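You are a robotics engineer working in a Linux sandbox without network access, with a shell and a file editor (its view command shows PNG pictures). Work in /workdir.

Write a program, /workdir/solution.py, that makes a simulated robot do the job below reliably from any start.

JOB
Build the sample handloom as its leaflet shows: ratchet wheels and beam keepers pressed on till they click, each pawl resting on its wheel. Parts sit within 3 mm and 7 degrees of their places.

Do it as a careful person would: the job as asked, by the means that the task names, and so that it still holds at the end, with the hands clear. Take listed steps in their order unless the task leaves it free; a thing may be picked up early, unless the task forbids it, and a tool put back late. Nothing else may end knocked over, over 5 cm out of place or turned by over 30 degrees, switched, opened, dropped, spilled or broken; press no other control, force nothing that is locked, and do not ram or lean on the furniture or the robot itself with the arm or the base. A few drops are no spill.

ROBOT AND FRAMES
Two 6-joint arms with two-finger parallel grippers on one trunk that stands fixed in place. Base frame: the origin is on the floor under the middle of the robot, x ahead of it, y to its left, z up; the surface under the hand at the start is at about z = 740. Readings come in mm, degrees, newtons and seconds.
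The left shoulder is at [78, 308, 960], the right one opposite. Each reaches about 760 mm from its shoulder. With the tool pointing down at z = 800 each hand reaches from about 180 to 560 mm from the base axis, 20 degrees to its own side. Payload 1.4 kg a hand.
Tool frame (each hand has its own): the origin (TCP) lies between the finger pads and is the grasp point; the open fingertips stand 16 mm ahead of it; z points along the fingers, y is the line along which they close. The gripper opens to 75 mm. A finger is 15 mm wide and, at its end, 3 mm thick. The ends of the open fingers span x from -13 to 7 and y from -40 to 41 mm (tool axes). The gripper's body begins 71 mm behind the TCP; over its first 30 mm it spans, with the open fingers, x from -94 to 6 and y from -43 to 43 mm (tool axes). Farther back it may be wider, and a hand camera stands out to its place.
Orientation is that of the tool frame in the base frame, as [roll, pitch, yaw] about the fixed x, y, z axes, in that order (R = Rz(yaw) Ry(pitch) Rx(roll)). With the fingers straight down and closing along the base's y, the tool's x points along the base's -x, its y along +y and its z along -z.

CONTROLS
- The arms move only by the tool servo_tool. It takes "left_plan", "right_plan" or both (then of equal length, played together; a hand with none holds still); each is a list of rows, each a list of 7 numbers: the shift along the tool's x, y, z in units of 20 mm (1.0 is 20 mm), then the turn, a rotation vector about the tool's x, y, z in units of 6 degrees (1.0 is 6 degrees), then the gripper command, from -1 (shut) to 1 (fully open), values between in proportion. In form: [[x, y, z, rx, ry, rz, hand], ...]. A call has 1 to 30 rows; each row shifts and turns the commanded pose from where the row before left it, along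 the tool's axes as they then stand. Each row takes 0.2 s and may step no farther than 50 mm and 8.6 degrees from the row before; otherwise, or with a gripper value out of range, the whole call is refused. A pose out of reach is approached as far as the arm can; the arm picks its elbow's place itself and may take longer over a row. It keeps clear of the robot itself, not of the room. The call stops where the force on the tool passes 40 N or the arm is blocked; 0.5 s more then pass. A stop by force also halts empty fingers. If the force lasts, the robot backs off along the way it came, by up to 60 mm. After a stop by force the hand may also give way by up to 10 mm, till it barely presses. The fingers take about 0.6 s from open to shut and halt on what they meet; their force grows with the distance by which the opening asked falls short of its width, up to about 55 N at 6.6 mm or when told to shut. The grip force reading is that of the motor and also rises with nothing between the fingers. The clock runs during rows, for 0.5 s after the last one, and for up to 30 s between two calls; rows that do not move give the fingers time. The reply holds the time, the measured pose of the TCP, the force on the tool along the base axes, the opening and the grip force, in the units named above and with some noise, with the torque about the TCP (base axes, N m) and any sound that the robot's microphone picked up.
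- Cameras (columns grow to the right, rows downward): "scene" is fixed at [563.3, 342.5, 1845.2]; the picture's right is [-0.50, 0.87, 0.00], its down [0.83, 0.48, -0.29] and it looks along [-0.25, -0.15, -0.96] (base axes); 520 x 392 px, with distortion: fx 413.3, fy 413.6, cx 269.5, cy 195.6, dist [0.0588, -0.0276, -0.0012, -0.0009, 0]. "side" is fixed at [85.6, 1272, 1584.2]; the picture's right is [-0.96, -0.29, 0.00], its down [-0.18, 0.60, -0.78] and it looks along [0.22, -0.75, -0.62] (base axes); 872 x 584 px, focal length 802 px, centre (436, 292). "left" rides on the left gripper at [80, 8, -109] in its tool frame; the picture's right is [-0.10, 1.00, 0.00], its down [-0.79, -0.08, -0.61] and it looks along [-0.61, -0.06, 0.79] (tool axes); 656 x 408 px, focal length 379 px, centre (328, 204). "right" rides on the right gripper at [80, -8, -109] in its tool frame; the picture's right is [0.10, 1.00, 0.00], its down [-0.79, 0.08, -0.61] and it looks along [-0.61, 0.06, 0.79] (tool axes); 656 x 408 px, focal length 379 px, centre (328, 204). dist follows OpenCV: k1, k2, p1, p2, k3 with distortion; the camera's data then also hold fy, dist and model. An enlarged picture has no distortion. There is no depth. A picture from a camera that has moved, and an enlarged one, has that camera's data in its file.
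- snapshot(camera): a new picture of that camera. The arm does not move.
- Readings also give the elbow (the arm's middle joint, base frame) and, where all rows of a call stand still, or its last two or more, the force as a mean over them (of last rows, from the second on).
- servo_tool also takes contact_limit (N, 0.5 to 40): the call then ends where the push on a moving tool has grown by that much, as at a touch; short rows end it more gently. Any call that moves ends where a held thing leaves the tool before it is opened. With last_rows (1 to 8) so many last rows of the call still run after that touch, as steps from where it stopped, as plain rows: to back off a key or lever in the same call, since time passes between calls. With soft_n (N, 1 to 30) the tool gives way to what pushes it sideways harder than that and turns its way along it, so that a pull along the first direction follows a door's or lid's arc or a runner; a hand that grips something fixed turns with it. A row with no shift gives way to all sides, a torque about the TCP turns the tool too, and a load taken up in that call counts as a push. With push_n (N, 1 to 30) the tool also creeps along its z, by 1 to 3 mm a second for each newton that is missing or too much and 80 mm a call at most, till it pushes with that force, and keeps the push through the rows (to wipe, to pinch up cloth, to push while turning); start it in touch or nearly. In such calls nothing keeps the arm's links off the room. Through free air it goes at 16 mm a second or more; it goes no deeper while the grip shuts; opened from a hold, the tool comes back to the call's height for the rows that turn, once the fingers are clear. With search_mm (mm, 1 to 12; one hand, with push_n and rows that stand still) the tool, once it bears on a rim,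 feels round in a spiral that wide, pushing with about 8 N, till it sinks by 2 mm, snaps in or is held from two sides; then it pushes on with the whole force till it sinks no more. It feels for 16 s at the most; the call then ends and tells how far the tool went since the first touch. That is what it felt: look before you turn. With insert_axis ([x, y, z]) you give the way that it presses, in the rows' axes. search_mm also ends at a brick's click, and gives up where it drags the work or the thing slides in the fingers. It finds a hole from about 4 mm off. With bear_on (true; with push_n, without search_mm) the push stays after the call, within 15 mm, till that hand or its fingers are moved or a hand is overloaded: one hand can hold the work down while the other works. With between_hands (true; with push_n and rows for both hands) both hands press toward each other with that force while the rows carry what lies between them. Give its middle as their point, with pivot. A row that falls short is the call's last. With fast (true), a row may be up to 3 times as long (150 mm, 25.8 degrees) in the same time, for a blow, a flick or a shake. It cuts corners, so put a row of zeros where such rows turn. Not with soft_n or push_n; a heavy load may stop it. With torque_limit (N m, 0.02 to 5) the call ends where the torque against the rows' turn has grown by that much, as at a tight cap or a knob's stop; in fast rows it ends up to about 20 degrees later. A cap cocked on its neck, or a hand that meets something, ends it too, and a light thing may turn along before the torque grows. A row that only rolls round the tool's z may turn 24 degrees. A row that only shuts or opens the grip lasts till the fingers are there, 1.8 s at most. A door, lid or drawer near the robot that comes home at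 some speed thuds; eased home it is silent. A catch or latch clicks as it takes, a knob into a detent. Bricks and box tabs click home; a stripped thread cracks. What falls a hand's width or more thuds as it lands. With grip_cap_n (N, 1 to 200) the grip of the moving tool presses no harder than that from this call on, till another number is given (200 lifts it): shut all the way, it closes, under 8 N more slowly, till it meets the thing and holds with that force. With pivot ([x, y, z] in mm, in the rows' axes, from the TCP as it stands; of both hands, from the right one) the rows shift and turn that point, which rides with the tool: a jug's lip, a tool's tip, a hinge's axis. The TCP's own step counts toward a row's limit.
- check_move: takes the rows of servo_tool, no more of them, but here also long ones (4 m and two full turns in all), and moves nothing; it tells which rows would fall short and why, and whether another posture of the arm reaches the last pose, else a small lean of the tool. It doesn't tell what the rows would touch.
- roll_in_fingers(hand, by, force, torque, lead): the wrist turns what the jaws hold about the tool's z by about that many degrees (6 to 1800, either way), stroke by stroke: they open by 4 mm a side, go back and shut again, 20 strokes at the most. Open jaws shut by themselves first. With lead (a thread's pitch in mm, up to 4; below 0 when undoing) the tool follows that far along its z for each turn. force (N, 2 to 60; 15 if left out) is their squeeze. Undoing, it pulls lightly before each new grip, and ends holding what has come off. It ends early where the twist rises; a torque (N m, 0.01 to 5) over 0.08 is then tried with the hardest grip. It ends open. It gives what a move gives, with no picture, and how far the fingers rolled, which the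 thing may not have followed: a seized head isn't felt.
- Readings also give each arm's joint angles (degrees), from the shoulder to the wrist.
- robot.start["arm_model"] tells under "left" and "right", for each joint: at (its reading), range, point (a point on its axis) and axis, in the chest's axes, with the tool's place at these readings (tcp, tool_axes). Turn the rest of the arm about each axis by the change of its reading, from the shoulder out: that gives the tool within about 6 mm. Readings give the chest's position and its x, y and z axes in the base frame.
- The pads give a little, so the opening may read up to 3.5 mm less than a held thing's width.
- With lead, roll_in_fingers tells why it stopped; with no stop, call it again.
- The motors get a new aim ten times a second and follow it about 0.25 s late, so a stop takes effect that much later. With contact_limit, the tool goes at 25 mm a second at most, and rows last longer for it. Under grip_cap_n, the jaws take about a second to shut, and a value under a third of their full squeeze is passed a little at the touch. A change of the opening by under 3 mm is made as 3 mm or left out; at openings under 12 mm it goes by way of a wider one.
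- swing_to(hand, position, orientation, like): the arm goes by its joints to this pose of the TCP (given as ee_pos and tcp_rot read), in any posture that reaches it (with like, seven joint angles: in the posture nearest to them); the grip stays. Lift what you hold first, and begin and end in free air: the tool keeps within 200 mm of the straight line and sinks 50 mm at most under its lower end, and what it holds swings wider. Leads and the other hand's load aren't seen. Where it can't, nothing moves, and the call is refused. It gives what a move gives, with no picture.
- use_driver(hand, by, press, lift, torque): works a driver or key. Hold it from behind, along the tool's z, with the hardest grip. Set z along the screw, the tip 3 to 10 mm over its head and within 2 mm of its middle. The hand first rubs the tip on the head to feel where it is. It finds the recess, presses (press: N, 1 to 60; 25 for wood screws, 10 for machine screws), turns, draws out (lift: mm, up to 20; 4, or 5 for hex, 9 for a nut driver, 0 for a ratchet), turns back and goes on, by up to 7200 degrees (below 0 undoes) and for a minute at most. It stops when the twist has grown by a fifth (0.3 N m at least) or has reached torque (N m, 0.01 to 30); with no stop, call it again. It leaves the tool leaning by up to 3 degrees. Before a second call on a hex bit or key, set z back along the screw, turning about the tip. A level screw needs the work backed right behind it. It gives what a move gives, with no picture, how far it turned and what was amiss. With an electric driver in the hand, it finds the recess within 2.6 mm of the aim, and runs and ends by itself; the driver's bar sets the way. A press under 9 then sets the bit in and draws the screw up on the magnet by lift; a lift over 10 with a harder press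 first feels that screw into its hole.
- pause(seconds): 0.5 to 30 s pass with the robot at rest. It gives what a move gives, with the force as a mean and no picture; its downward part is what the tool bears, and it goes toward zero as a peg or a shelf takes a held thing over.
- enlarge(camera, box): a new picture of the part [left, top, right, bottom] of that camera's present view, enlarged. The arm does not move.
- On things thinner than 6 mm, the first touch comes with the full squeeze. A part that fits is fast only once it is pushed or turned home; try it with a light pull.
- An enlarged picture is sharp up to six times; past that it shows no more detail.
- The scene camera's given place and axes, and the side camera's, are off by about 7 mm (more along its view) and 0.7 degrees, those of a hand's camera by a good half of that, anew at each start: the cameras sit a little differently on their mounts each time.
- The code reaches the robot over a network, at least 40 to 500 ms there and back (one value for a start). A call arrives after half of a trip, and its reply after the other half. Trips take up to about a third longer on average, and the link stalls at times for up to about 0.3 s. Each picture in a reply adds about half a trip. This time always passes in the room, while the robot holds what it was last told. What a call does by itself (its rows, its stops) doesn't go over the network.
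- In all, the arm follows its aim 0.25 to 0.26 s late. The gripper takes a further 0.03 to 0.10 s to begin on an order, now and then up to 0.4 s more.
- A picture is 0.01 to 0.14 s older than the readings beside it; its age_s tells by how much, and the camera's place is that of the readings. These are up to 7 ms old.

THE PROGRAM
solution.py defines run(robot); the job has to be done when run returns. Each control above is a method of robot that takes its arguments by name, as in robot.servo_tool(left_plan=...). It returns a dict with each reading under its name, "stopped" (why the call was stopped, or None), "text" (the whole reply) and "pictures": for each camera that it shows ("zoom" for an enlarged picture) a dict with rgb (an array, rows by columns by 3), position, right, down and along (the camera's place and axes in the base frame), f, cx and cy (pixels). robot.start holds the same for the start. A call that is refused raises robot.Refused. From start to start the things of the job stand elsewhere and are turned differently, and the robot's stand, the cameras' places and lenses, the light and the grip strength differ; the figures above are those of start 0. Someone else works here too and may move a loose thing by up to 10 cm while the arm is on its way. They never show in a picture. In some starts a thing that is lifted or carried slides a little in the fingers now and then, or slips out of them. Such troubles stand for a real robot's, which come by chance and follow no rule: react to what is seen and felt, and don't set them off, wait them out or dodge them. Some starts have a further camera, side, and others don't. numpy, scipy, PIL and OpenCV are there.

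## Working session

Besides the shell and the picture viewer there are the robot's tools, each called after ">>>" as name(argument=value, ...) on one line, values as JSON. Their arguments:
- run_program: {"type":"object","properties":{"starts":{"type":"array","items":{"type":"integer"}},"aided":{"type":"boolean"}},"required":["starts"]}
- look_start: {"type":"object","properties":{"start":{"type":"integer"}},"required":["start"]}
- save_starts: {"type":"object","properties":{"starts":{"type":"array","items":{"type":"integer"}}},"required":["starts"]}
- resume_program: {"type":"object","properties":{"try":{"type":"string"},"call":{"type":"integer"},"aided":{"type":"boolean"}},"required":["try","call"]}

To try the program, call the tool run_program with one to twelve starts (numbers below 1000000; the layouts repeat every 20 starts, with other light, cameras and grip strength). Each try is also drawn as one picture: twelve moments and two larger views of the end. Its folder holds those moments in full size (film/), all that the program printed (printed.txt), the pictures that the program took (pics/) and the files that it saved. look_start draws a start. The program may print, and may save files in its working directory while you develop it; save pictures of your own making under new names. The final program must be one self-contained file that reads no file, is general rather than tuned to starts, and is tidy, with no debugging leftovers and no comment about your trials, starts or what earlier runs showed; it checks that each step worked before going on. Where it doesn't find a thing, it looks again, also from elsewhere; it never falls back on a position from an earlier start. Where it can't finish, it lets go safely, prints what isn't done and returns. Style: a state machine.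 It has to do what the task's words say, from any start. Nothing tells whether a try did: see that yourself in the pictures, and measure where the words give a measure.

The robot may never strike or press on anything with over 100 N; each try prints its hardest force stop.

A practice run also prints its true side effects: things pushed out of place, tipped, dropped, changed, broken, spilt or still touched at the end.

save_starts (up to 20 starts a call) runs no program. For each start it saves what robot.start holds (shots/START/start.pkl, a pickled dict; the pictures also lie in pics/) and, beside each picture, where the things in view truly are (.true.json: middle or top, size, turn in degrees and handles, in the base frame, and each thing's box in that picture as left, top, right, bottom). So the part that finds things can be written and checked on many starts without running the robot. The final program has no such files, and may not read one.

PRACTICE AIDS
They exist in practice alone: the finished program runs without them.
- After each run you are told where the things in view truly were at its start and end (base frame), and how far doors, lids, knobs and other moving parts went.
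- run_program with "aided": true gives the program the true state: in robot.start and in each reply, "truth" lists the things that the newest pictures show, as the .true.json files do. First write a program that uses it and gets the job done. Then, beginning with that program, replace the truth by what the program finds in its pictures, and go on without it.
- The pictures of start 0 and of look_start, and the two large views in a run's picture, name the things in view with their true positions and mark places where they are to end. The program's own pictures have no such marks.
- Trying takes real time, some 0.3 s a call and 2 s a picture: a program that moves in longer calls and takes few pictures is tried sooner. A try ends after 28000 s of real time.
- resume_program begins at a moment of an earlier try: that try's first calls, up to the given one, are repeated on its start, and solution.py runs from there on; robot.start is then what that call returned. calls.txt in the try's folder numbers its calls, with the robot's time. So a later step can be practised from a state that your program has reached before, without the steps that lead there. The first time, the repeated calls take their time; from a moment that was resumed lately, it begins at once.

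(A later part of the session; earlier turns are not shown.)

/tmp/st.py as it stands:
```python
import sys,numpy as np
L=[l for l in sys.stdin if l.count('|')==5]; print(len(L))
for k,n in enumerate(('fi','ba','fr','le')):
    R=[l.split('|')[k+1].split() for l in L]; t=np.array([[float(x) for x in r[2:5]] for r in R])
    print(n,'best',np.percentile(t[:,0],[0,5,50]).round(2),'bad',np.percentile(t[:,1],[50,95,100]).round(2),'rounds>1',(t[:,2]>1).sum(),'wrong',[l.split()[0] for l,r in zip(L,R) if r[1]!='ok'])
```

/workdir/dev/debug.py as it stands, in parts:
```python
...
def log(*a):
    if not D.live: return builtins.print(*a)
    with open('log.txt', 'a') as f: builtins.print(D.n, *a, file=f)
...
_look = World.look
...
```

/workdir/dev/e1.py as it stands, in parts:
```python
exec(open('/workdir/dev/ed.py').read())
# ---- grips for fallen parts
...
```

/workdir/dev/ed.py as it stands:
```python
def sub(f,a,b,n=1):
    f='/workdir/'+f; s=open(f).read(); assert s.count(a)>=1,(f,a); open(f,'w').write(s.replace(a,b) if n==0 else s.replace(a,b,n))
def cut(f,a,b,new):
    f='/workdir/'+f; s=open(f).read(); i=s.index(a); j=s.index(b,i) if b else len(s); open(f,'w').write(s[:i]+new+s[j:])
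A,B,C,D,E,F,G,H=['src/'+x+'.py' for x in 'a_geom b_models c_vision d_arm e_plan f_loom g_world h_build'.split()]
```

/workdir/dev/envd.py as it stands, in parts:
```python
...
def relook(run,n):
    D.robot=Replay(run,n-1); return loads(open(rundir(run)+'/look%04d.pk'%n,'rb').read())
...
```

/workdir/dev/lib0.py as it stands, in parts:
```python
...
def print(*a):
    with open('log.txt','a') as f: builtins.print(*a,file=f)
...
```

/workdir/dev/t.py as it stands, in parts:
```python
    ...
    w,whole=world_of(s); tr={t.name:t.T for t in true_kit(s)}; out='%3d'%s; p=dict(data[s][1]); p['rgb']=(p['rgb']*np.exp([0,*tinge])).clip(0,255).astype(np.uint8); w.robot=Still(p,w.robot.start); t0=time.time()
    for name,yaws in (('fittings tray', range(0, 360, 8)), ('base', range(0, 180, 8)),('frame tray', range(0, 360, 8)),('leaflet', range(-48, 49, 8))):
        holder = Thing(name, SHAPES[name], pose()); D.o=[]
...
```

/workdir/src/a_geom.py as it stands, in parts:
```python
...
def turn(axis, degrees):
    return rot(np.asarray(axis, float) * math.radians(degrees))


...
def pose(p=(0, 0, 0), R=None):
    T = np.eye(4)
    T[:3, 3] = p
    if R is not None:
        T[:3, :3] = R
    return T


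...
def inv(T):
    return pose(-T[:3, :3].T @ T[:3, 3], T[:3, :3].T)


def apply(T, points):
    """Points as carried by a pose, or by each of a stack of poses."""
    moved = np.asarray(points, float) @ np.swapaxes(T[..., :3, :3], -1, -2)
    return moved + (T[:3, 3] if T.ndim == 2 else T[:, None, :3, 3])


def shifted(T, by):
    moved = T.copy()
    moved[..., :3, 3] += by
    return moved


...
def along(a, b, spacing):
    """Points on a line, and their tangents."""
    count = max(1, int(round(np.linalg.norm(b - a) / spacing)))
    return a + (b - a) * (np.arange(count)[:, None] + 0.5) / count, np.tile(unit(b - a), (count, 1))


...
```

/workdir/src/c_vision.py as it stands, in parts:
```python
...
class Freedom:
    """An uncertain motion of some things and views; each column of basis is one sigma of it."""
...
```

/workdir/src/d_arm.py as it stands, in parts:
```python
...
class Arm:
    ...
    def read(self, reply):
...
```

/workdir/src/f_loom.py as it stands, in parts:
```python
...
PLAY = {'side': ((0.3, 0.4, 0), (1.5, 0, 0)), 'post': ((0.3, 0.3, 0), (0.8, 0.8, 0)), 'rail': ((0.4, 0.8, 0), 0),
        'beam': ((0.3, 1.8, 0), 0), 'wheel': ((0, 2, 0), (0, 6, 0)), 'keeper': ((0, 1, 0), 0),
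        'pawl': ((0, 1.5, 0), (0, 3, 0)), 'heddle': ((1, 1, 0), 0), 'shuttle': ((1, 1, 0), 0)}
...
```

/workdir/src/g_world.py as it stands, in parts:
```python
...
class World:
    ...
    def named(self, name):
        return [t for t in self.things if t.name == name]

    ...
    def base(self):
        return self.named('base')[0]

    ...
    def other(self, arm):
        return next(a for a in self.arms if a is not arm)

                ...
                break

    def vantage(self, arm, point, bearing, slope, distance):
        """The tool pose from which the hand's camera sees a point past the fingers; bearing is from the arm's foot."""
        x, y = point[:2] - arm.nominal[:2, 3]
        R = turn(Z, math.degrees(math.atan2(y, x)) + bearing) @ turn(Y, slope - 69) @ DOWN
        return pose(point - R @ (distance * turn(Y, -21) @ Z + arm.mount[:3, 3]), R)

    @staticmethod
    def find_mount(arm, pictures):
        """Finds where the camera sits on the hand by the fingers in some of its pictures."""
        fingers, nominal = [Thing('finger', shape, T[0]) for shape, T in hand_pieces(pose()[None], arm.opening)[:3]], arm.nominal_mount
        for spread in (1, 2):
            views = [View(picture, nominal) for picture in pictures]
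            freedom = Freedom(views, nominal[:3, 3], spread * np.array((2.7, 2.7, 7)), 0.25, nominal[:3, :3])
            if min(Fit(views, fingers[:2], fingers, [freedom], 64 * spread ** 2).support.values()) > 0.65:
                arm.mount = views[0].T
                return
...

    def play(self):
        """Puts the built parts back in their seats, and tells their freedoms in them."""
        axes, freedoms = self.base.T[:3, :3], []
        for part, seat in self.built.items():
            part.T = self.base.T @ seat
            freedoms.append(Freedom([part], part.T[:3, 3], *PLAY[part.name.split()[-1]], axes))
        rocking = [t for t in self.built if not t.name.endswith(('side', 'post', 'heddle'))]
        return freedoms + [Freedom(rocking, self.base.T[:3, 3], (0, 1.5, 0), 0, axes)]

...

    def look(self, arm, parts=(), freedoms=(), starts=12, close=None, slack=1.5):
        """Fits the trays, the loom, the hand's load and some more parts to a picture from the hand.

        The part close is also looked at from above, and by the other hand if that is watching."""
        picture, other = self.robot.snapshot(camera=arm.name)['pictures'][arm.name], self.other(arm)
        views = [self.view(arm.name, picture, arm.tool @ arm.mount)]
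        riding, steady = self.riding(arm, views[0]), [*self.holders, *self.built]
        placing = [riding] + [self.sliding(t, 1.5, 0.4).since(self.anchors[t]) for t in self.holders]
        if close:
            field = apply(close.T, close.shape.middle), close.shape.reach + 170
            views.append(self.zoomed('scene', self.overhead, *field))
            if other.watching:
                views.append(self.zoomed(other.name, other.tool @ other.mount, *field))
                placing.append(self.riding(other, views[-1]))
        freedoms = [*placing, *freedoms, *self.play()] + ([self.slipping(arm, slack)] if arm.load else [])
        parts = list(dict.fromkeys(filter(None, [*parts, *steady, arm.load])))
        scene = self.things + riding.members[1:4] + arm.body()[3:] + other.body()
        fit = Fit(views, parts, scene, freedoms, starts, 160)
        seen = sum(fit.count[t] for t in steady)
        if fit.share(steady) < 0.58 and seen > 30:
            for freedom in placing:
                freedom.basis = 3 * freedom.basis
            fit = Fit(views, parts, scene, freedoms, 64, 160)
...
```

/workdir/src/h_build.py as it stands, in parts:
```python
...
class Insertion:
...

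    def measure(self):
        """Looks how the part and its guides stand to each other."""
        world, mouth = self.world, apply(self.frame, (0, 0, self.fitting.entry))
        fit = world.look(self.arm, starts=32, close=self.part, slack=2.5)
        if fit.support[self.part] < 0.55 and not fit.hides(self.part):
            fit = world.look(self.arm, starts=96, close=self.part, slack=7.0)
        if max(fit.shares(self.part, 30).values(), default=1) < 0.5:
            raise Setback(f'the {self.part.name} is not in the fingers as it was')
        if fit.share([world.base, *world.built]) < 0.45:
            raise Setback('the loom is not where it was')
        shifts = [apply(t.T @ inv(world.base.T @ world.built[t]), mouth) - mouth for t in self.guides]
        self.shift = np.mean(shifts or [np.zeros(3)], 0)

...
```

```bash
cd /workdir && python3 - <<'EOF'
exec(open('/workdir/dev/ed.py').read())
sub('dev/t.py',"('base', range(0, 180, 8)),('frame tray', range(0, 360, 8)),","('frame tray', range(0, 360, 8)),('base', range(0, 180, 8)),")
EOF
cp dev/t.py dev/loct.py; rm -f /tmp/b0.txt; (timeout 900 python3 dev/loct.py 0 0,0 1 > /tmp/b0.txt 2>&1 &); sed -n 1030,1082p runs/054_start159/log.txt | cut -c1-230; sed -n '/^class Fitting/,/^class Hold/p' src/f_loom.py
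```

```text
1289 == plan pawl clock 2224 real 1811
1289    PLAN pawl 6.3 [('right', 'pass'), ('left', 'place')]
1289 == offer pawl clock 2224 real 1812
1291    fit 186  sc 32 cam [-0.8 -0.1 -1.2] 0.3 | plain side 0.26/34 [0.  0.3 0. ] 0.8 | post 0.00/5 [ 0.8  0.3 -0. ] 0.1 | rail 0.49/35  | keeper 0.30/10  | pawl 0.80/84 [-1.3 -0.3 -1.1] 0.3 0.4s
1291    fit 187 W sc 35 cam [ 0.1 -2.9 -4.3] 0.8 | plain side 0.31/36 [ 0.1  2.4 -0. ] 0.3 | post 0.11/9 [ 0.1  2.8 -0. ] 0.3 | rail 0.63/35  | keeper 0.42/12  | pawl 0.80/84 [-0.1 -3.1 -3.1] 0.8 0.5s
1291 == spot pawl clock 2228 real 1815
1294    fit 188  sc 45 cam [-0.1 -0.5 -1.3] 0.0 | pawl 1.00/121 [0.4 1.4 3.7] 0.9 0.3s
1297    fit 189  sc 47 cam [-0.2 -0.2  0.9] 0.1 | pawl 0.94/130 [1. 2. 1.] 1.2 0.1s
1297 == grasp pawl clock 2239 real 1823
1306 == weigh pawl clock 2252 real 1829
1307    fit 190  sc 43 cam [0.3 0.8 0.4] 0.0 | pawl 0.98/120 [-1.3  0.9 -2.1] 0.7 0.2s
1307 == plan pawl clock 2252 real 1830
1307    PLAN pawl 1.0 [('left', 'place')]
1307 == carry pawl clock 2252 real 1830
1310    fit 191  sc 316 cam [0.1 0.3 0.9] 0.2 | fittings tray 0.90/101 [-0.2  0.1  0. ] 0.0 | base 0.98/121 [-0.3 -0.1  0. ] 0.0 | pinned side 0.98/140  | rail 0.99/163  | warp beam 0.86/155  | wheel 0.96/93  | keeper 0.88/113  | 
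1310 == insert pawl clock 2264 real 1837
1314    fit 192  sc 291 cam [-0.3 -2.2 -0.2] 0.4 | fittings tray 0.92/131 [0.4 0.1 0. ] 0.1 | base 0.95/56 [-0.5 -0.3  0. ] 0.1 | pinned side 0.96/158  | rail 0.98/137  | warp beam 0.86/148  | wheel 0.99/85  | keeper 0.90/102  | p
1314     measure shift [0.3 0.1 0.2] at [ 2.3  2.5 27.9] tilt [-11.8  -0.7   0.3] F [ 1.   0.7 -0.9] 
1317     hover [-1 -1] at [ 0.   3.7 25.2] tilt [-11.9   0.1   0.1] F [-0.5  1.1  0.7] 
1318       L at [-1.1  2.1 26. ] tilt [-12.2   0.3  -0. ] F [-2.2  0.   1.4] 
1319       L at [-0.8  2.9 21.5] tilt [-12.3   0.3  -0. ] F [-1.3 -0.7  1.6] 
1320       L at [-0.7  2.3 19.8] tilt [-12.5   0.3  -0.1] F [-2.4  0.5  1.3] 
1321       L at [-0.5  1.9 18.5] tilt [-12.6   0.5  -0.3] F [-1.2 -0.4  2. ] 
1322       B4[0 0] at [-0.1  2.6 10.3] tilt [-10.9  -0.4  -0.1] F [1.4 1.  0.9] 
1323       L at [ 0.3  1.6 10.5] tilt [-1.3  0.3  0.3] F [ 5.7  0.8 -4.5] 
1324       B8[0 0] at [ 0.4  2.8 -3. ] tilt [ 2.2 -1.   0.1] F [-0.6 -0.5  6.4] 
1325       L at [ 0.1  2.3 -0. ] tilt [-1.9  0.2  0.3] F [0.4 3.2 2.7] 
1326       B8[0 0] at [-0.   2.6 -3.5] tilt [-0.3 -1.2  0.1] F [0.8 1.3 7.6] 
1328    fit 193  sc 193 cam [-1.7  1.  -1. ] 0.8 | fittings tray 0.96/146 [-0.   0.1  0. ] 0.0 | base 0.18/79 [0.5 0.5 0. ] 0.0 | plain side 1.00/3  | pinned side 0.34/123  | rail 0.98/163  | cloth beam 1.00/3  | warp beam 0.84/19
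1328     measure shift [-3.4 -0.2 -0.8] at [  0.1   2.1 -10.2] tilt [-0.9 -0.7  0.2] F [0.8 1.3 7.6] 
1328     ATTEMPT pawl False
1329       B0[0 0] at [ 0.7  1.8 -5.4] tilt [-0.5 -0.1  0.4] F [ 1.6  2.6 -1.6] 
1330       L at [-1.8 -0.3 23.9] tilt [-0.2  0.  -0.3] F [ 1.7 -0.2 -1.9] 
1333    fit 194  sc 278 cam [ 2.  -0.1  0.7] 0.8 | fittings tray 0.93/109 [-0.5  0.1  0. ] 0.1 | base 0.97/64 [-0.3 -0.7  0. ] 0.1 | pinned side 0.94/160  | rail 0.98/130  | warp beam 0.83/151  | wheel 0.94/70  | keeper 0.91/102  
1333     measure shift [-0.3 -0.  -0. ] at [-2.1  2.7 28.2] tilt [-11.4  -0.3  -0.4] F [-4.   0.2  3.9] 
1335     hover [-1 -1] at [-1.2  2.3 26.2] tilt [-12.3   0.1  -0. ] F [-1.3  1.3  2.1] 
1336       L at [-0.2  3.3 24. ] tilt [-12.2   0.1   0.2] F [-1.5  0.1  2.4] 
1337       L at [-0.9  2.9 22.3] tilt [-12.7   0.3  -0.1] F [-3.1 -0.5  1.9] 
1338       L at [-1.2  3.1 21.4] tilt [-13.    0.4  -0.4] F [-1.8 -0.4  1.6] 
1339       L at [-1.4  3.6 20. ] tilt [-13.1   0.5  -0.5] F [-3.4  0.   4.9] 
1340       L at [-1.1  3.7 18.3] tilt [-13.3   0.5  -0.6] F [-6.2  0.2  6.4] 
1341       B4[0 0] at [-0.9  2.8  8.3] tilt [-10.7  -0.5  -0.3] F [2.4 0.6 0.4] 
1342       L at [-0.3  1.7  5.3] tilt [-0.8  0.1  0.3] F [ 1.5  1.6 -2.1] 
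1343       L at [-0.8  1.3  5. ] tilt [-0.8  0.3  0.3] F [-0.5  1.1  0.9] 
1344       L at [-1.1  1.4  4.4] tilt [-1.   0.3  0.1] F [-1.9  1.8  2.9] 
1345       B8[0 0] at [-0.9  3.1 -4.3] tilt [ 1.2 -1.1 -0.4] F [1.5 1.1 4.5] 
1347    fit 195  sc 210 cam [-1.   0.3 -1.4] 1.0 | fittings tray 0.94/145 [ 0.1 -0.1  0. ] 0.0 | base 0.69/87 [-1.   0.8  0. ] 0.1 | plain side 0.00/3  | pinned side 0.59/127  | rail 0.98/163  | cloth beam 0.00/5  | warp beam 0.85
1347     measure shift [-2.1 -0.  -0.6] at [  0.3   2.1 -10.7] tilt [ 0.3 -1.  -0.5] F [1.5 1.1 4.5] 
1347     ATTEMPT pawl False
1348       B0[0 0] at [ 0.4  1.1 -4.9] tilt [-0.4 -0.2  0.2] F [ 4.7  1.  -1.7] 
1349       L at [-1.5 -0.1 24.3] tilt [-0.2  0.  -0.3] F [ 2.5 -0.2 -2.5] 
1352    fit 196  sc 286 cam [ 0.4 -1.3  1.3] 1.0 | fittings tray 0.94/120 [0.3 0.1 0. ] 0.0 | base 0.98/61 [ 1.3 -0.3  0. ] 0.1 | pinned side 0.95/160  | rail 0.99/135  | warp beam 0.82/150  | wheel 0.95/64  | keeper 0.92/102  | p
1352     measure shift [-0.4 -0.  -0.1] at [-0.5  3.9 28.5] tilt [-11.3  -0.    0.2] F [-2.6  0.6  2.6] 
class Fitting:
    """How a kind of part goes home, along way in the base's frame. U and V are the two directions across that way.

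    The part leads with a point nose mm ahead of its origin. rims tells with how many mm to go it can land on
    something, and in which directions it is then to be swept. In each direction it comes leaning by slant degrees
    and aside mm from its middle, and its guides may give way by give mm. For the last short mm there is no room
    for the fingers to open, and it may be let go with enough mm to go."""

    def __init__(self, nose, rims, slant, aside, give=(0, 0), way=-Z, short=0.0, enough=2.5, clicks=False):
        self.nose, self.rims, self.way, self.short, self.enough, self.clicks = nose, rims, way, short, enough, clicks
        self.slant, self.aside, self.give = (np.array(pair, float) for pair in (slant, aside, give))
        self.levels = np.array([max((left for left, axes in rims.items() if axis in axes), default=0) for axis in (U, V)])
        self.entry = max(rims) + 2


FITTINGS = {
    'side': Fitting(0, {14: (V, U), 7: (U,)}, (1, 12), (3, 4), (4, 0)),
    'post': Fitting(0, {17: (V, U)}, (8, 8), (4, 4)),
    'rail': Fitting(-18, {36: (V,), 18: (U,)}, (12, 0), (3.5, 0), (0, 4)),
    'beam': Fitting(0, {41: (V,), 30: (U,)}, (0, 0), (0, 0), (0, 3), enough=12),
    'wheel': Fitting(7, {17: (V,)}, (0, -12), (0, 3), way=Y, short=9, clicks=True),
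    'keeper': Fitting(17, {17: (U,), 7: (V,)}, (12, 0), (4, 0), enough=4, clicks=True),
    'pawl': Fitting(5, {16: (V,)}, (0, -12), (0, 3), way=Y, short=7),
    'heddle': Fitting(0, {74: (U,), 67: (U, V)}, (10, 3.5), (3.5, 3), (4, 4)),
    'shuttle': Fitting(5, {8: (U,)}, (8, 0), (4, 0), (2, 4)),
}


# How loosely the parts sit in the loom: sigmas of their shift in mm and their turn in degrees, in the base's axes.
PLAY = {'side': ((0.3, 0.4, 0), (1.5, 0, 0)), 'post': ((0.3, 0.3, 0), (0.8, 0.8, 0)), 'rail': ((0.4, 0.8, 0), 0),
        'beam': ((0.3, 1.8, 0), 0), 'wheel': ((0, 2, 0), (0, 6, 0)), 'keeper': ((0, 1, 0), 0),
        'pawl': ((0, 1.5, 0), (0, 3, 0)), 'heddle': ((1, 1, 0), 0), 'shuttle': ((1, 1, 0), 0)}


class Place:
    """Where a part belongs, in the base's frame. It is put in at T, from where it settles at home."""

    def __init__(self, kind, home, T=None):
        self.kind, self.home, self.fitting = kind, home, FITTINGS[kind.split()[-1]]
        self.T = home if T is None else T
        self.settling = home @ inv(self.T)
        self.part, self.done, self.fast, self.pressed = None, False, False, False

    def holds(self, T):
        """Tells whether the part, at the pose T in the base's frame, sits here."""
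        shape, off = SHAPES[self.kind], inv(self.home) @ T
        near = np.linalg.norm(apply(off, shape.middle) - shape.middle) < 3.5 and shape.depth(apply(off, shape.corners)).max() < 5.5
        return near and min(apart(off, alike)[1] for alike in kind_of(self.kind).alike) < 30


def pawl_place(s):
    """A pawl goes on raised over its wheel, and with its hub ahead, since a finger is in the way of its tip."""
    return Place('pawl', flat(s * 42, -100, 69.5, 90 - 90 * s) @ spun(X, 90) @ spun(Z, -3),
                 flat(s * 42, -99, 69.5, 90 - 93 * s) @ spun(X, 90) @ spun(Z, 5))


def leaflet_steps():
    return [
        [Place('plain side', flat(0, 85, -14)), Place('pinned side', flat(0, -85, -14))],
        [Place('post', flat(0, 64, -17, 180)), Place('post', flat(0, -64, -17))]
        + mirrored(lambda s: Place('rail', flat(s * 128, 0, 30, 90))),
        [Place('cloth beam', flat(-85, 0, 40.6, 90)), Place('warp beam', flat(85, 0, 40.6, 90))],
        mirrored(lambda s: Place('wheel', pose((s * 85, -100, 40.6)) @ spun(X, 90)))
        + [Place('keeper', flat(s * 85, t * 85, 66)) for t in (-1, 1) for s in (-1, 1)],
        mirrored(pawl_place) + [Place('heddle', flat(0, 0, 23, 90)), Place('shuttle', flat(-35, 0, 88, 90))]]


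class Hold:
```

```bash
cd /workdir && ls runs/054_start159/f019[23]_* runs/054_start159/f0195_*; python3 - <<'EOF'
import cv2,numpy as np,glob
fs=sorted(glob.glob('/workdir/runs/054_start159/f0193_*'))+sorted(glob.glob('/workdir/runs/054_start159/f0195_*'))
ims=[cv2.resize(cv2.imread(f),(620,400)) for f in fs]
cv2.imwrite('/workdir/v/a.png',np.vstack([np.hstack(ims[:3]),np.hstack(ims[3:6])]))
EOF
grep -E "measure|ATTEMPT|PLAN|== " runs/054_start159/log.txt | awk '$1>1289 && $1<1580' | cut -c1-130
```

```text
runs/054_start159/f0192_1313.jpg
runs/054_start159/f0192_1314.jpg
runs/054_start159/f0193_1327.jpg
runs/054_start159/f0193_1328.jpg
runs/054_start159/f0195_1346.jpg
runs/054_start159/f0195_1347.jpg
1291 == spot pawl clock 2228 real 1815
1297 == grasp pawl clock 2239 real 1823
1306 == weigh pawl clock 2252 real 1829
1307 == plan pawl clock 2252 real 1830
1307    PLAN pawl 1.0 [('left', 'place')]
1307 == carry pawl clock 2252 real 1830
1310 == insert pawl clock 2264 real 1837
1314     measure shift [0.3 0.1 0.2] at [ 2.3  2.5 27.9] tilt [-11.8  -0.7   0.3] F [ 1.   0.7 -0.9] 
1328     measure shift [-3.4 -0.2 -0.8] at [  0.1   2.1 -10.2] tilt [-0.9 -0.7  0.2] F [0.8 1.3 7.6] 
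1328     ATTEMPT pawl False
1333     measure shift [-0.3 -0.  -0. ] at [-2.1  2.7 28.2] tilt [-11.4  -0.3  -0.4] F [-4.   0.2  3.9] 
1347     measure shift [-2.1 -0.  -0.6] at [  0.3   2.1 -10.7] tilt [ 0.3 -1.  -0.5] F [1.5 1.1 4.5] 
1347     ATTEMPT pawl False
1352     measure shift [-0.4 -0.  -0.1] at [-0.5  3.9 28.5] tilt [-11.3  -0.    0.2] F [-2.6  0.6  2.6] 
1365     measure shift [-1.6 -0.1 -0.4] at [  0.1   1.8 -10.9] tilt [-0.  -0.9  0.1] F [-4.2  0.5 10.9] 
1365     ATTEMPT pawl False
1370     measure shift [-0.3 -0.  -0.1] at [-1.   3.8 28.2] tilt [-11.3  -0.2   0.1] F [-3.3  0.2  4.6] 
1383     measure shift [-1.8 -0.  -0.5] at [  0.3   1.9 -10.7] tilt [ 0.1 -0.8 -0.3] F [-0.1  0.3  6.2] 
1383     ATTEMPT pawl False
1388     measure shift [-0.2  0.  -0.1] at [ 0.9  3.8 29. ] tilt [-11.2  -0.1  -0.1] F [-2.2 -0.4  2.9] 
1398     measure shift [-3.6 -0.1 -0.9] at [  0.2   2.8 -10.3] tilt [ 1.3 -0.4 -0.8] F [-0.8  1.5  5.8] 
1398     ATTEMPT pawl False
1403     measure shift [-0.4 -0.  -0.2] at [ 1.4  2.6 28.4] tilt [-11.5  -0.2   0.5] F [-4.8 -0.3  5. ] 
1417     measure shift [-2.6 -0.1 -0.7] at [  0.3   2.7 -10.6] tilt [ 0.7 -0.9 -0.3] F [3.2 2.8 4.1] 
1417     ATTEMPT pawl False
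1422     measure shift [-0.2  0.  -0.1] at [-0.7  3.1 29.3] tilt [-11.3  -0.3   0.5] F [-3.1 -0.3  5. ] 
1435     measure shift [-1.8 -0.1 -0.5] at [  0.1   1.8 -10.7] tilt [ 0.1 -0.6  0.1] F [ 0.4 -0.2  6.9] 
1435     ATTEMPT pawl False
1440     measure shift [-0.1 -0.   0. ] at [ 0.3  4.4 28.1] tilt [-11.6  -0.2  -0.2] F [-4.1 -0.5  5.9] 
1451     measure shift [-3.3 -0.1 -0.7] at [  0.4   2.  -11.1] tilt [ 1.2 -1.3 -0.2] F [1.5 0.  2.6] 
1451     ATTEMPT pawl False
1453 == recover pawl clock 2490 real 2028
1460 == weigh pawl clock 2495 real 2032
1461 == plan pawl clock 2495 real 2034
1461    PLAN pawl 70.7 [('left', 'put down')]
1461 == put_down pawl clock 2495 real 2035
1475 == plan pawl clock 2525 real 2048
1475    PLAN pawl 3.5 [('left', 'place')]
1475 == spot pawl clock 2525 real 2048
1481 == grasp pawl clock 2531 real 2051
1491 == weigh pawl clock 2545 real 2056
1492 == plan pawl clock 2545 real 2056
1492    PLAN pawl 1.1 [('left', 'place')]
1492 == carry pawl clock 2545 real 2056
1497 == insert pawl clock 2567 real 2068
1501     measure shift [-0.3 -0.1 -0.1] at [ 3.2  1.3 28.1] tilt [-11.7  -0.1   0.8] F [-2.9 -0.2  5.5] 
1518     measure shift [ 5.6 -0.2  1.3] at [ 0.3 -0.5 -0.1] tilt [-0.9 -0.8 -1. ] F [1.9 1.5 7. ] 
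1526     measure shift [ 5.7 -0.4  1.3] at [ 0.4 -0.6 -0.1] tilt [-0.6 -0.8 -0.1] F [ 0.2 -0.7  6.1] 
1526     ATTEMPT pawl True
1527 == release pawl clock 2614 real 2112
1529 == check pawl clock 2617 real 2114
1532 == choose pawl clock 2617 real 2117
1532 == plan heddle clock 2617 real 2117
1532    PLAN heddle 0.1 [('left', 'place')]
1532 == spot heddle clock 2617 real 2117
1536 == grasp heddle clock 2633 real 2122
1543 == weigh heddle clock 2645 real 2126
1544 == plan heddle clock 2645 real 2128
1544    PLAN heddle 0.0 [('left', 'place')]
1544 == carry heddle clock 2645 real 2129
1547 == insert heddle clock 2658 real 2135
1551     measure shift [ 0.4 -0.2 -0. ] at [ 1.7 -1.9 84.9] tilt [-3.5 -9.5  0.4] F [0.7 0.8 0.4] Traceback (most recent call last):
  File "<stdin>", line 4, in <module>
    return _nx.concatenate(arrs, 0, dtype=dtype, casting=casting)
           ~~~~~~~~~~~~~~~^^^^^^^^^^^^^^^^^^^^^^^^^^^^^^^^^^^^^^^
ValueError: all the input array dimensions except for the concatenation axis must match exactly, but along dimension 1, the array at index 0 has size 1860 and the array at index 1 has size 620
```

View /workdir/v/a.png

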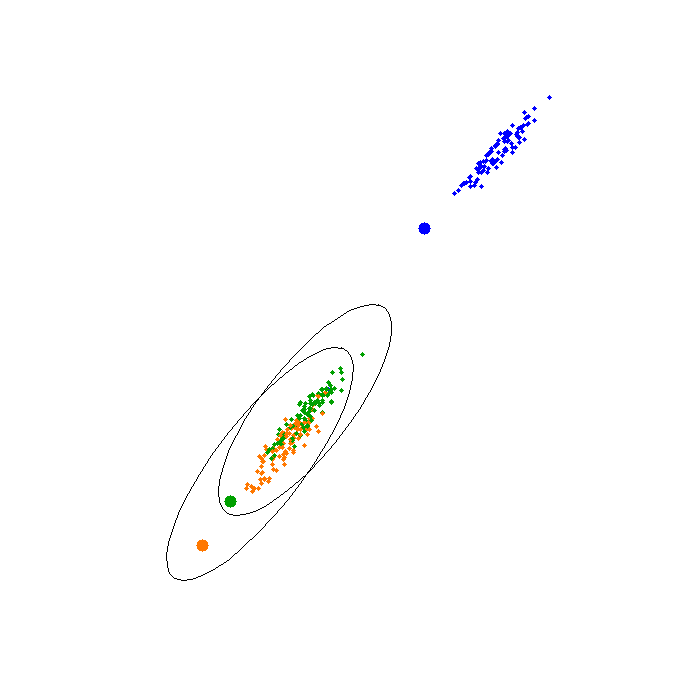

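```bash
cd /workdir && python3 - <<'EOF'
import cv2,numpy as np,glob
fs=sorted(glob.glob('/workdir/runs/054_start159/f0193_*'))+sorted(glob.glob('/workdir/runs/054_start159/f0195_*'))
ims=[cv2.resize(cv2.imread(f),(760,500)) for f in fs]
cv2.imwrite('/workdir/v/a.png',np.vstack([np.hstack(ims[:2]),np.hstack(ims[2:4])]))
EOF
grep -E "measure|ATTEMPT|PLAN" runs/054_start154/log.txt | awk '$1>1500 && $1<2000' | cut -c1-110; echo;  grep -E "measure|ATTEMPT|PLAN" runs/054_start143/log.txt | awk '$1>1320 && $1<1420' | cut -c1-110; cat /tmp/b0.txt | python3 /tmp/st.py
```

```text
1504    PLAN pawl 9.5 [('right', 'pass'), ('left', 'place')]
1516    PLAN pawl 6.4 [('right', 'pass'), ('left', 'place')]
1535    PLAN pawl 1.2 [('left', 'place')]
1547     measure shift [-0.1 -0.   0. ] at [ 2.   2.5 29.4] tilt [-11.8   0.2   0.8] F [0.6 0.1 0.8] 
1560     measure shift [0.8 4.  0.9] at [ -1.1  -2.2 -11.6] tilt [-0.1 -0.6  0.6] F [-3.3  0.2  6.1] 
1560     ATTEMPT pawl False
1567     measure shift [-0.1 -0.3 -0.1] at [-0.2  5.2 28.7] tilt [-11.5  -0.1  -0.6] F [ 9.4 -0.4  1.8] 
1581     measure shift [0.8 4.1 0.9] at [ -1.1  -2.1 -11.7] tilt [-0.1 -0.6  0.2] F [-3.8  0.   5.9] 
1581     ATTEMPT pawl False
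1587     measure shift [-0.1 -0.3 -0.1] at [-1.6  5.3 28.9] tilt [-11.5  -0.1  -0.5] F [-2.6 -0.1 -0.6] 
1601     measure shift [0.6 3.4 0.8] at [ -0.8  -1.8 -11.5] tilt [ 0.2 -0.5 -0. ] F [1.3 0.6 6.4] 
1601     ATTEMPT pawl False
1607     measure shift [-0.1 -0.2 -0.1] at [ 1.1  4.7 28.4] tilt [-11.4   0.1  -0.6] F [ 2.1 -0.9  0.4] 
1622     measure shift [0.4 2.7 0.6] at [ -0.9  -1.5 -11.4] tilt [ 0.8 -0.5  0.6] F [3.9 1.5 6.2] 
1622     ATTEMPT pawl False
1628     measure shift [-0.1 -0.2 -0.1] at [-0.6  4.  30.1] tilt [-11.8   0.2  -0.3] F [ 4.9 -0.5  2. ] 
1642     measure shift [0.5 3.  0.6] at [ -0.7  -1.6 -11.4] tilt [ 0.6 -0.5  0.4] F [2.7 1.3 7.1] 
1642     ATTEMPT pawl False
1650     measure shift [-0.1 -0.2 -0.1] at [ 0.8  5.2 29.4] tilt [-11.7  -0.2  -0.3] F [ 1.7 -0.4  0.5] 
1664     measure shift [0.7 3.5 0.8] at [ -1.   -1.9 -11.5] tilt [ 0.1 -0.3  0.7] F [-7.6 -0.5  4.7] 
1664     ATTEMPT pawl False
1671     measure shift [-0.1 -0.  -0.1] at [-0.   4.2 28.5] tilt [-11.7  -0.4  -0.4] F [ 5.5 -0.2  2. ] 
1684     measure shift [1.2 7.3 1.3] at [-0.7  2.6 16.3] tilt [-12.4   0.2   0. ] F [ 2.5 -0.6  3.3] 
1698     measure shift [0.8 4.1 0.9] at [ -1.   -2.1 -11.4] tilt [-0.4 -0.4  0.5] F [2.  0.3 7.7] 
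1698     ATTEMPT pawl False
1705     measure shift [0.  0.3 0.1] at [ 0.5  6.5 30.5] tilt [-11.5  -0.1  -0.2] F [ 1.8 -0.5  1.2] 
1717     measure shift [1.3 7.9 1.4] at [-0.7  1.6 16.2] tilt [-12.1   0.1   0.2] F [0.2 0.1 3. ] 
1730     measure shift [0.7 4.  0.8] at [ -0.8  -2.1 -11.4] tilt [-0.3 -0.6  0.1] F [ 2.  -0.3  7.8] 
1730     ATTEMPT pawl False
1746    PLAN pawl 63.2 [('left', 'put down')]
1763    PLAN pawl 5.6 [('left', 'place')]
1776    PLAN pawl 1.1 [('left', 'place')]
1784     measure shift [-0.  -0.2 -0.1] at [-0.1  2.3 27.6] tilt [-11.7   0.5  -1. ] F [-6.3 -0.4 -0.6] 
1802     measure shift [0.7 3.6 0.8] at [ -0.9  -1.8 -11.3] tilt [-0.2 -0.4  0.1] F [-1.8 -0.6  5.8] 
1802     ATTEMPT pawl False
1809     measure shift [ 0.  -0.3 -0.1] at [ 0.1  4.3 28.3] tilt [-11.7   0.1  -0.6] F [ 9.3 -1.6  2.5] 
1820     measure shift [1.2 7.3 1.4] at [-0.1  2.7 16.4] tilt [-12.3  -0.1   0.1] F [2.3 0.3 3.9] 
1833     measure shift [0.7 3.9 0.8] at [ -0.8  -2.  -11.3] tilt [-0.3 -0.7  0.3] F [-6.3  0.   6.1] 
1833     ATTEMPT pawl False
1839     measure shift [ 0.1  0.1 -0.1] at [ 0.   4.8 28.9] tilt [-11.2  -0.   -0.5] F [6.1 0.5 1.4] 
1851     measure shift [1.2 7.1 1.3] at [-0.4  2.6 16.4] tilt [-12.   -0.4   0. ] F [0.9 0.6 4.3] 
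1864     measure shift [0.6 3.6 0.8] at [ -0.7  -1.7 -11.3] tilt [-0.1 -0.7  0.2] F [-4.4 -1.5  7.2] 
1864     ATTEMPT pawl False
1870     measure shift [ 0.  -0.1 -0.1] at [ 0.1  6.6 29.1] tilt [-11.1  -0.   -0.4] F [1.5 0.2 0.5] 
1881     measure shift [1.3 7.7 1.4] at [ 0.2  2.1 16.3] tilt [-11.9  -0.1  -0.5] F [1.6 0.7 4. ] 
1892     measure shift [0.6 3.8 0.8] at [ -0.8  -1.9 -11.4] tilt [-0.3 -0.8  0.6] F [-0.9 -1.7  8.3] 
1892     ATTEMPT pawl False
1898     measure shift [ 0.1 -0.2 -0.1] at [ 0.3  6.1 27.7] tilt [-11.    0.1  -0.6] F [3.7 0.6 1.7] 
1912     measure shift [0.6 2.9 0.6] at [ -0.7  -1.5 -11.4] tilt [ 0.4 -0.4  0.1] F [-2.5  0.4  5.8] 
1912     ATTEMPT pawl False
1918     measure shift [-0.  -0.4 -0.1] at [ 0.3  4.  27.9] tilt [-12.   -0.5  -0.5] F [10.  -0.5  2.7] 
1930     measure shift [0.6 3.3 0.7] at [-0.2  4.1 11.6] tilt [-12.2  -0.4   0.2] F [-0.3 -0.1  3.3] 
1943     measure shift [0.7 3.6 1. ] at [ -0.9  -2.  -11.4] tilt [-0.1 -0.8  0.2] F [-6.5 -0.5  4.5] 
1943     ATTEMPT pawl False
1950     measure shift [ 0.1 -0.1 -0.1] at [ 0.6  4.5 27.4] tilt [-11.1   0.   -0.3] F [5.4 0.  1.6] 
1962     measure shift [1.1 6.2 1.3] at [ 0.   2.5 16.6] tilt [-12.7  -0.2   0.3] F [-1.4 -0.5  3.1] 
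1975     measure shift [1.3 6.3 1.3] at [ 0.3 -0.7 -0.4] tilt [-0.3 -1.2 -0.1] F [9.3 0.  8.8] 
1975     ATTEMPT pawl True
1981    PLAN heddle 0.3 [('left', 'place')]
1999    PLAN heddle 0.3 [('left', 'place')]

1328     measure shift [-0.  -0.5 -0.2] at [ 2.7 -1.2 30.3] tilt [-12.    0.6   4.3] F [-1.9 -1.2  0.1] 
1344     measure shift [-0.3  6.2  1.2] at [-0.  -1.2 -4.2] tilt [ 1.  -0.1  0.3] F [-3.7  1.   5.1] 
1352     measure shift [-0.2  1.4  0.3] at [ -0.8  -1.2 -11.4] tilt [ 0.3 -0.5 -0.4] F [-10.1   0.    2.1] 
1352     ATTEMPT pawl False
1359     measure shift [ 0.  -0.7 -0.2] at [ 0.4  3.6 28.6] tilt [-11.4  -0.4  -0.3] F [8.6 0.3 3.6] 
1373     measure shift [-0.3  6.3  1.2] at [ 0.  -1.2 -4.3] tilt [ 0.9 -0.7  0.2] F [ 3.3 -0.1  6.8] 
1381     measure shift [-0.2  2.1  0.5] at [ -1.2  -1.6 -11.7] tilt [-0.1 -0.9 -0.1] F [1.  0.8 7.9] 
1381     ATTEMPT pawl False
1388     measure shift [-0.  -0.4 -0.1] at [ 0.9  5.1 28.7] tilt [-11.8  -0.4  -0.3] F [ 8.1 -0.3  3.2] 
1401     measure shift [-0.5  6.3  1.2] at [ 0.4 -1.  -0.9] tilt [ 0.6 -0.8  0.3] F [1.3 2.  6.8] 
1409     measure shift [-0.3  6.2  1.3] at [ 0.3 -0.7 -1. ] tilt [ 0.1 -1.2  0.3] F [-4.   0.4  5.6] 
1409     ATTEMPT pawl True
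1415    PLAN heddle 0.1 [('left', 'place')]
2
fi best [0.76 0.76 0.78] bad [0.32 0.41 0.42] rounds>1 0 wrong []
ba best [0.83 0.83 0.85] bad [0.4  0.41 0.41] rounds>1 0 wrong []
fr best [0.82 0.82 0.87] bad [0.1 0.1 0.1] rounds>1 0 wrong []
le best [0.76 0.76 0.79] bad [0.44 0.52 0.53] rounds>1 0 wrong []
```

View /workdir/v/a.png

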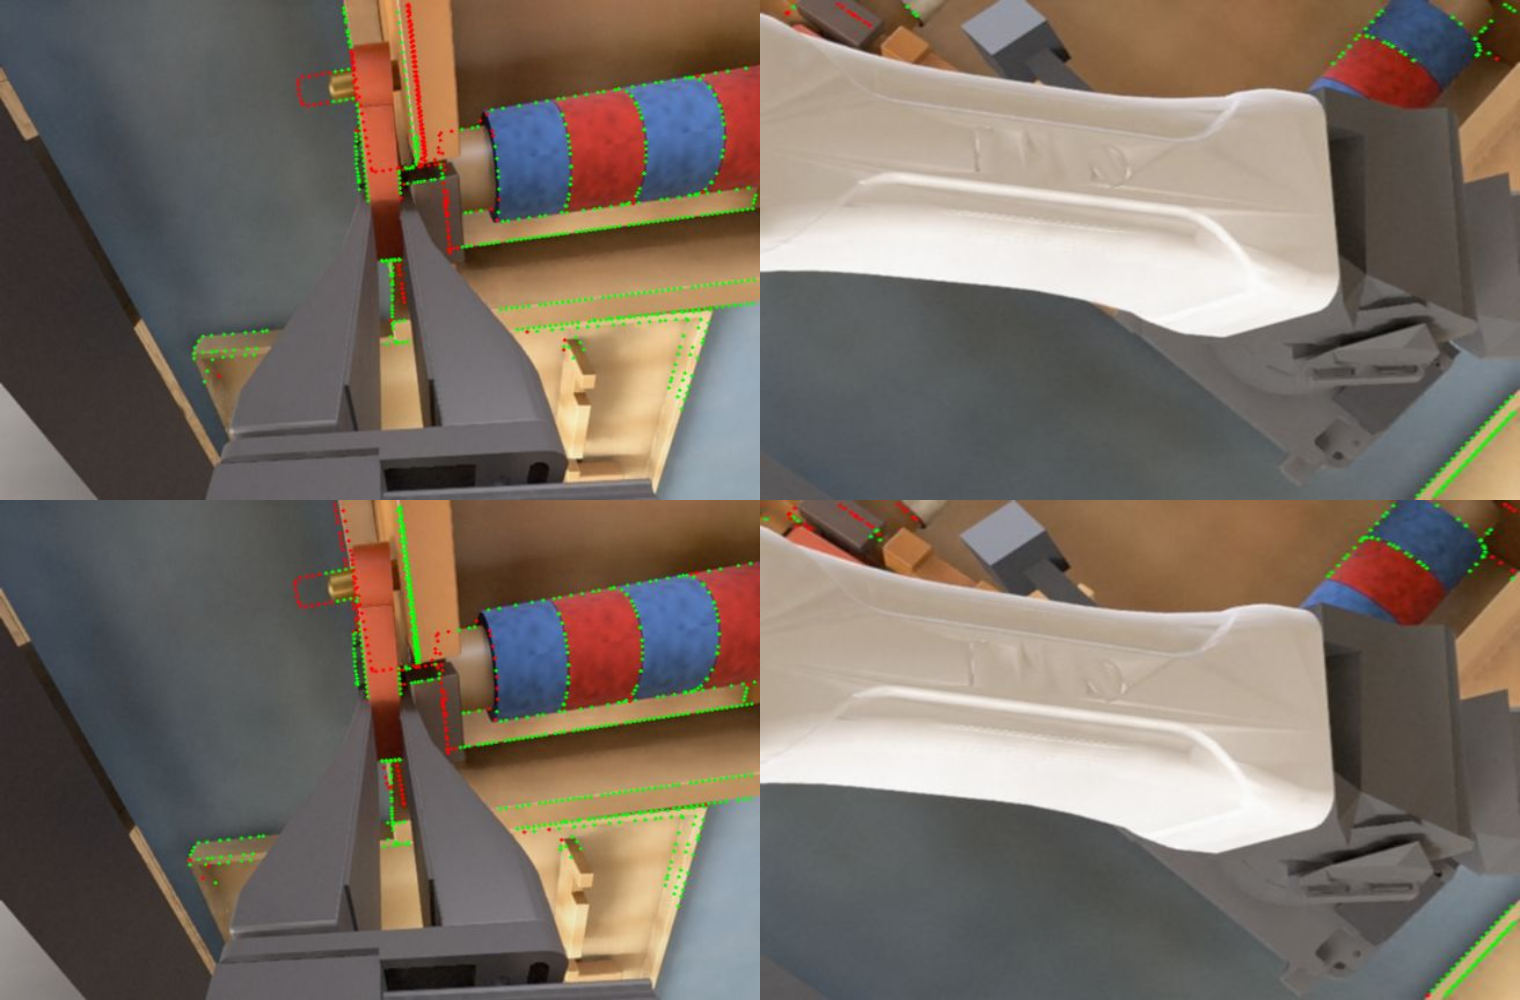

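```bash
cd /workdir && python3 - <<'EOF'
exec(open('/workdir/dev/ed.py').read())
cut(G,"    def play(self):","    @staticmethod\n    def slipping",'''    def play(self, rock):
        """Puts the built parts back in their seats, and tells their freedoms in them.

        The sides are taken to lean by rock degrees towards the base's y, and what rests on them to go along."""
        axes, freedoms = self.base.T[:3, :3], []
        rocking = [t for t in self.built if not t.name.endswith(('side', 'post', 'heddle'))]
        for part, seat in self.built.items():
            if part.name.endswith('side'):
                seat = pose(seat[:3, 3], turn(X, -rock) @ seat[:3, :3])
            part.T = self.base.T @ shifted(seat, (part in rocking) * math.radians(rock) * (seat[2, 3] + 14) * Y)
            freedoms.append(Freedom([part], part.T[:3, 3], *PLAY[part.name.split()[-1]], axes))
        return freedoms + [Freedom(rocking, self.base.T[:3, 3], (0, 1.5, 0), 0, axes)]

''')
sub(G,"close=None, slack=1.5):","close=None, slack=1.5, rock=0.0):")
sub(G,"*self.play()]","*self.play(rock)]")
sub(H,'''    def measure(self):
        """Looks how the part and its guides stand to each other."""''','''    def measure(self, rock=0.0):
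        """Looks how the part and its guides stand to each other."""''')
sub(H,"close=self.part, slack=2.5)","close=self.part, slack=2.5, rock=rock)")
sub(H,"close=self.part, slack=7.0)","close=self.part, slack=7.0, rock=rock)")
EOF
grep -n "\.play()" src/*.py dev/*.py | head
cat > dev/t.py <<'EOF'
exec(open('/workdir/dev/envd.py').read())
D.quiet=True
kind=sys.argv[1]; rows=[]
for d in sorted(glob.glob('/workdir/runs/054_start*'))[::int(sys.argv[2])]:
    run=os.path.basename(d); L=open(d+'/log.txt').read().split('\n'); cur=None; k=0
    for l in L:
        if '== insert' in l: cur=l.split()[3]; k=0
        if 'hover' in l: k=1
        if 'ATTEMPT' in l: k=0
        if 'measure' in l and k and cur==kind:
            n=int(l.split()[0]); m=max(x for x in [int(os.path.basename(f)[4:8]) for f in glob.glob(d+'/look*.pk')] if x<=n)
            out='%s %d k%d'%(run[9:],m,k); k+=1; res=[]
            for rock in (0,float(sys.argv[3])):
                w,a,kw=relook(run,m); w.tinges={c:[] for c in('scene','left','right')}; kw['rock']=rock; f=_look(w,*a,**kw); arm=a[0]; B=inv(w.base.T)
                side=w.named('pinned side')[0]; y=apply(B@side.T,(0,0,83.7))[1]+85; p=(B@arm.load.T)[:3,3]
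                g=side if kind=='pawl' else min(w.named('cloth beam')+w.named('warp beam'),key=lambda t:abs((B@t.T)[0,3]-p[0])); gy=y if kind=='pawl' else (B@g.T)[1,3]
                out+=' | sc %3.0f side %4.1f %.2f guide %4.1f left %5.1f %.2f'%(f.score,y,f.support[side],gy,gy-100-p[1],f.support[arm.load])
            print(out,flush=True)
EOF
timeout 560 python3 dev/t.py pawl 1 3.5 > /tmp/p.txt 2>&1; wc -l /tmp/p.txt; awk '{d=$15-$6; if (d>4||d<-4|| ($13-$24)^2>4) print}' /tmp/p.txt | head -0; cat /tmp/p.txt | python3 -c "
import sys
for l in sys.stdin:
    p=l.split('|')
    if len(p)<3: print(l); continue
    a,b=p[1].split(),p[2].split()
    if abs(float(a[8])-float(b[8]))>1.5: print(l,end='')
" | head -50; python3 /tmp/st.py < /tmp/b0.txt
```

```text
83 /tmp/p.txt
140 1220 k1 | sc 468 side -3.5 0.30 guide -3.5 left -11.1 0.92 | sc 567 side  6.1 0.92 guide  6.1 left  -1.5 0.96
140 1251 k2 | sc 487 side -3.6 0.32 guide -3.6 left -10.8 0.93 | sc 572 side  6.2 0.91 guide  6.2 left  -1.3 0.95
140 1311 k1 | sc 485 side  6.0 0.69 guide  6.0 left   8.5 0.86 | sc 518 side  6.1 0.84 guide  6.1 left   5.0 0.83
143 1342 k1 | sc 668 side  6.2 0.75 guide  6.2 left  -5.2 0.75 | sc 781 side  6.5 0.85 guide  6.5 left  -1.7 0.85
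143 1350 k2 | sc 628 side  1.4 0.66 guide  1.4 left -12.4 0.57 | sc 784 side  6.1 0.85 guide  6.1 left  -1.8 0.92
143 1371 k1 | sc 655 side  6.2 0.72 guide  6.2 left  -5.3 0.74 | sc 773 side  6.4 0.84 guide  6.4 left  -1.9 0.84
143 1379 k2 | sc 618 side  2.1 0.65 guide  2.1 left -12.8 0.58 | sc 784 side  6.1 0.86 guide  6.1 left  -1.9 0.88
148 1359 k1 | sc 599 side  5.0 0.61 guide  5.0 left -12.3 0.73 | sc 738 side  6.0 0.86 guide  6.0 left  -1.5 0.89
152 1267 k1 | sc 572 side  5.3 0.67 guide  5.3 left -12.2 0.65 | sc 722 side  5.9 0.86 guide  5.9 left  -1.2 0.91
154 1558 k1 | sc 626 side  4.1 0.69 guide  4.1 left -12.6 0.72 | sc 759 side  6.2 0.82 guide  6.2 left  -1.5 0.90
154 1579 k1 | sc 631 side  4.1 0.69 guide  4.1 left -12.7 0.71 | sc 769 side  6.2 0.82 guide  6.2 left  -1.5 0.91
154 1599 k1 | sc 622 side  3.5 0.67 guide  3.5 left -12.5 0.75 | sc 759 side  6.1 0.83 guide  6.1 left  -1.5 0.90
154 1620 k1 | sc 616 side  2.7 0.68 guide  2.7 left -12.4 0.69 | sc 761 side  6.2 0.82 guide  6.2 left  -1.5 0.90
154 1640 k1 | sc 629 side  3.0 0.70 guide  3.0 left -12.4 0.75 | sc 766 side  6.1 0.81 guide  6.1 left  -1.5 0.91
154 1662 k1 | sc 618 side  3.6 0.69 guide  3.6 left -12.5 0.68 | sc 751 side  6.2 0.81 guide  6.2 left  -1.4 0.91
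154 1696 k2 | sc 627 side  4.1 0.71 guide  4.1 left -12.5 0.70 | sc 760 side  6.2 0.83 guide  6.2 left  -1.4 0.91
154 1728 k2 | sc 626 side  4.0 0.72 guide  4.0 left -12.5 0.76 | sc 758 side  6.3 0.87 guide  6.3 left  -1.4 0.91
154 1800 k1 | sc 616 side  3.7 0.66 guide  3.7 left -12.3 0.72 | sc 766 side  6.3 0.80 guide  6.3 left  -1.3 0.90
154 1831 k2 | sc 626 side  3.9 0.70 guide  3.9 left -12.4 0.70 | sc 769 side  6.3 0.85 guide  6.3 left  -1.4 0.92
154 1862 k2 | sc 616 side  3.5 0.68 guide  3.5 left -12.4 0.68 | sc 755 side  6.2 0.84 guide  6.2 left  -1.4 0.90
154 1890 k2 | sc 619 side  3.8 0.67 guide  3.8 left -12.5 0.70 | sc 758 side  6.4 0.82 guide  6.4 left  -1.4 0.90
154 1910 k1 | sc 629 side  3.0 0.67 guide  3.0 left -12.4 0.72 | sc 766 side  6.2 0.82 guide  6.2 left  -1.4 0.89
154 1928 k1 | sc 686 side  3.4 0.50 guide  3.4 left  10.5 0.95 | sc 745 side  6.3 0.81 guide  6.3 left  15.3 0.93
154 1941 k2 | sc 618 side  3.6 0.68 guide  3.6 left -12.4 0.67 | sc 759 side  6.3 0.81 guide  6.3 left  -1.4 0.92
159 1327 k1 | sc 193 side -3.4 0.34 guide -3.4 left -11.2 0.78 | sc 266 side  6.0 0.95 guide  6.0 left  -1.8 0.94
159 1346 k1 | sc 210 side -2.1 0.59 guide -2.1 left -11.7 0.73 | sc 265 side  6.0 0.92 guide  6.0 left  -2.0 0.91
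159 1364 k1 | sc 213 side -1.6 0.60 guide -1.6 left -11.9 0.63 | sc 266 side  6.1 0.95 guide  6.1 left  -2.0 0.97
159 1382 k1 | sc 217 side -1.9 0.59 guide -1.9 left -11.7 0.68 | sc 267 side  6.1 0.95 guide  6.1 left  -1.9 0.97
159 1397 k1 | sc 225 side -3.6 0.45 guide -3.6 left -11.3 0.89 | sc 278 side  6.1 0.95 guide  6.1 left  -1.9 0.94
159 1416 k1 | sc 218 side -2.6 0.61 guide -2.6 left -11.7 0.82 | sc 272 side  5.8 0.94 guide  5.8 left  -2.2 0.95
159 1434 k1 | sc 213 side -1.8 0.62 guide -1.8 left -11.7 0.70 | sc 262 side  6.0 0.91 guide  6.0 left  -1.9 0.94
159 1450 k1 | sc 247 side -3.3 0.59 guide -3.3 left -12.1 0.78 | sc 275 side  5.8 0.88 guide  5.8 left  -2.4 0.85
48
fi best [0.73 0.75 0.8 ] bad [0.41 0.47 0.48] rounds>1 1 wrong []
ba best [0.74 0.77 0.83] bad [0.44 0.52 0.54] rounds>1 0 wrong []
fr best [0.75 0.82 0.92] bad [0.17 0.65 0.77] rounds>1 0 wrong []
le best [0.71 0.75 0.84] bad [0.37 0.72 0.77] rounds>1 2 wrong []
```

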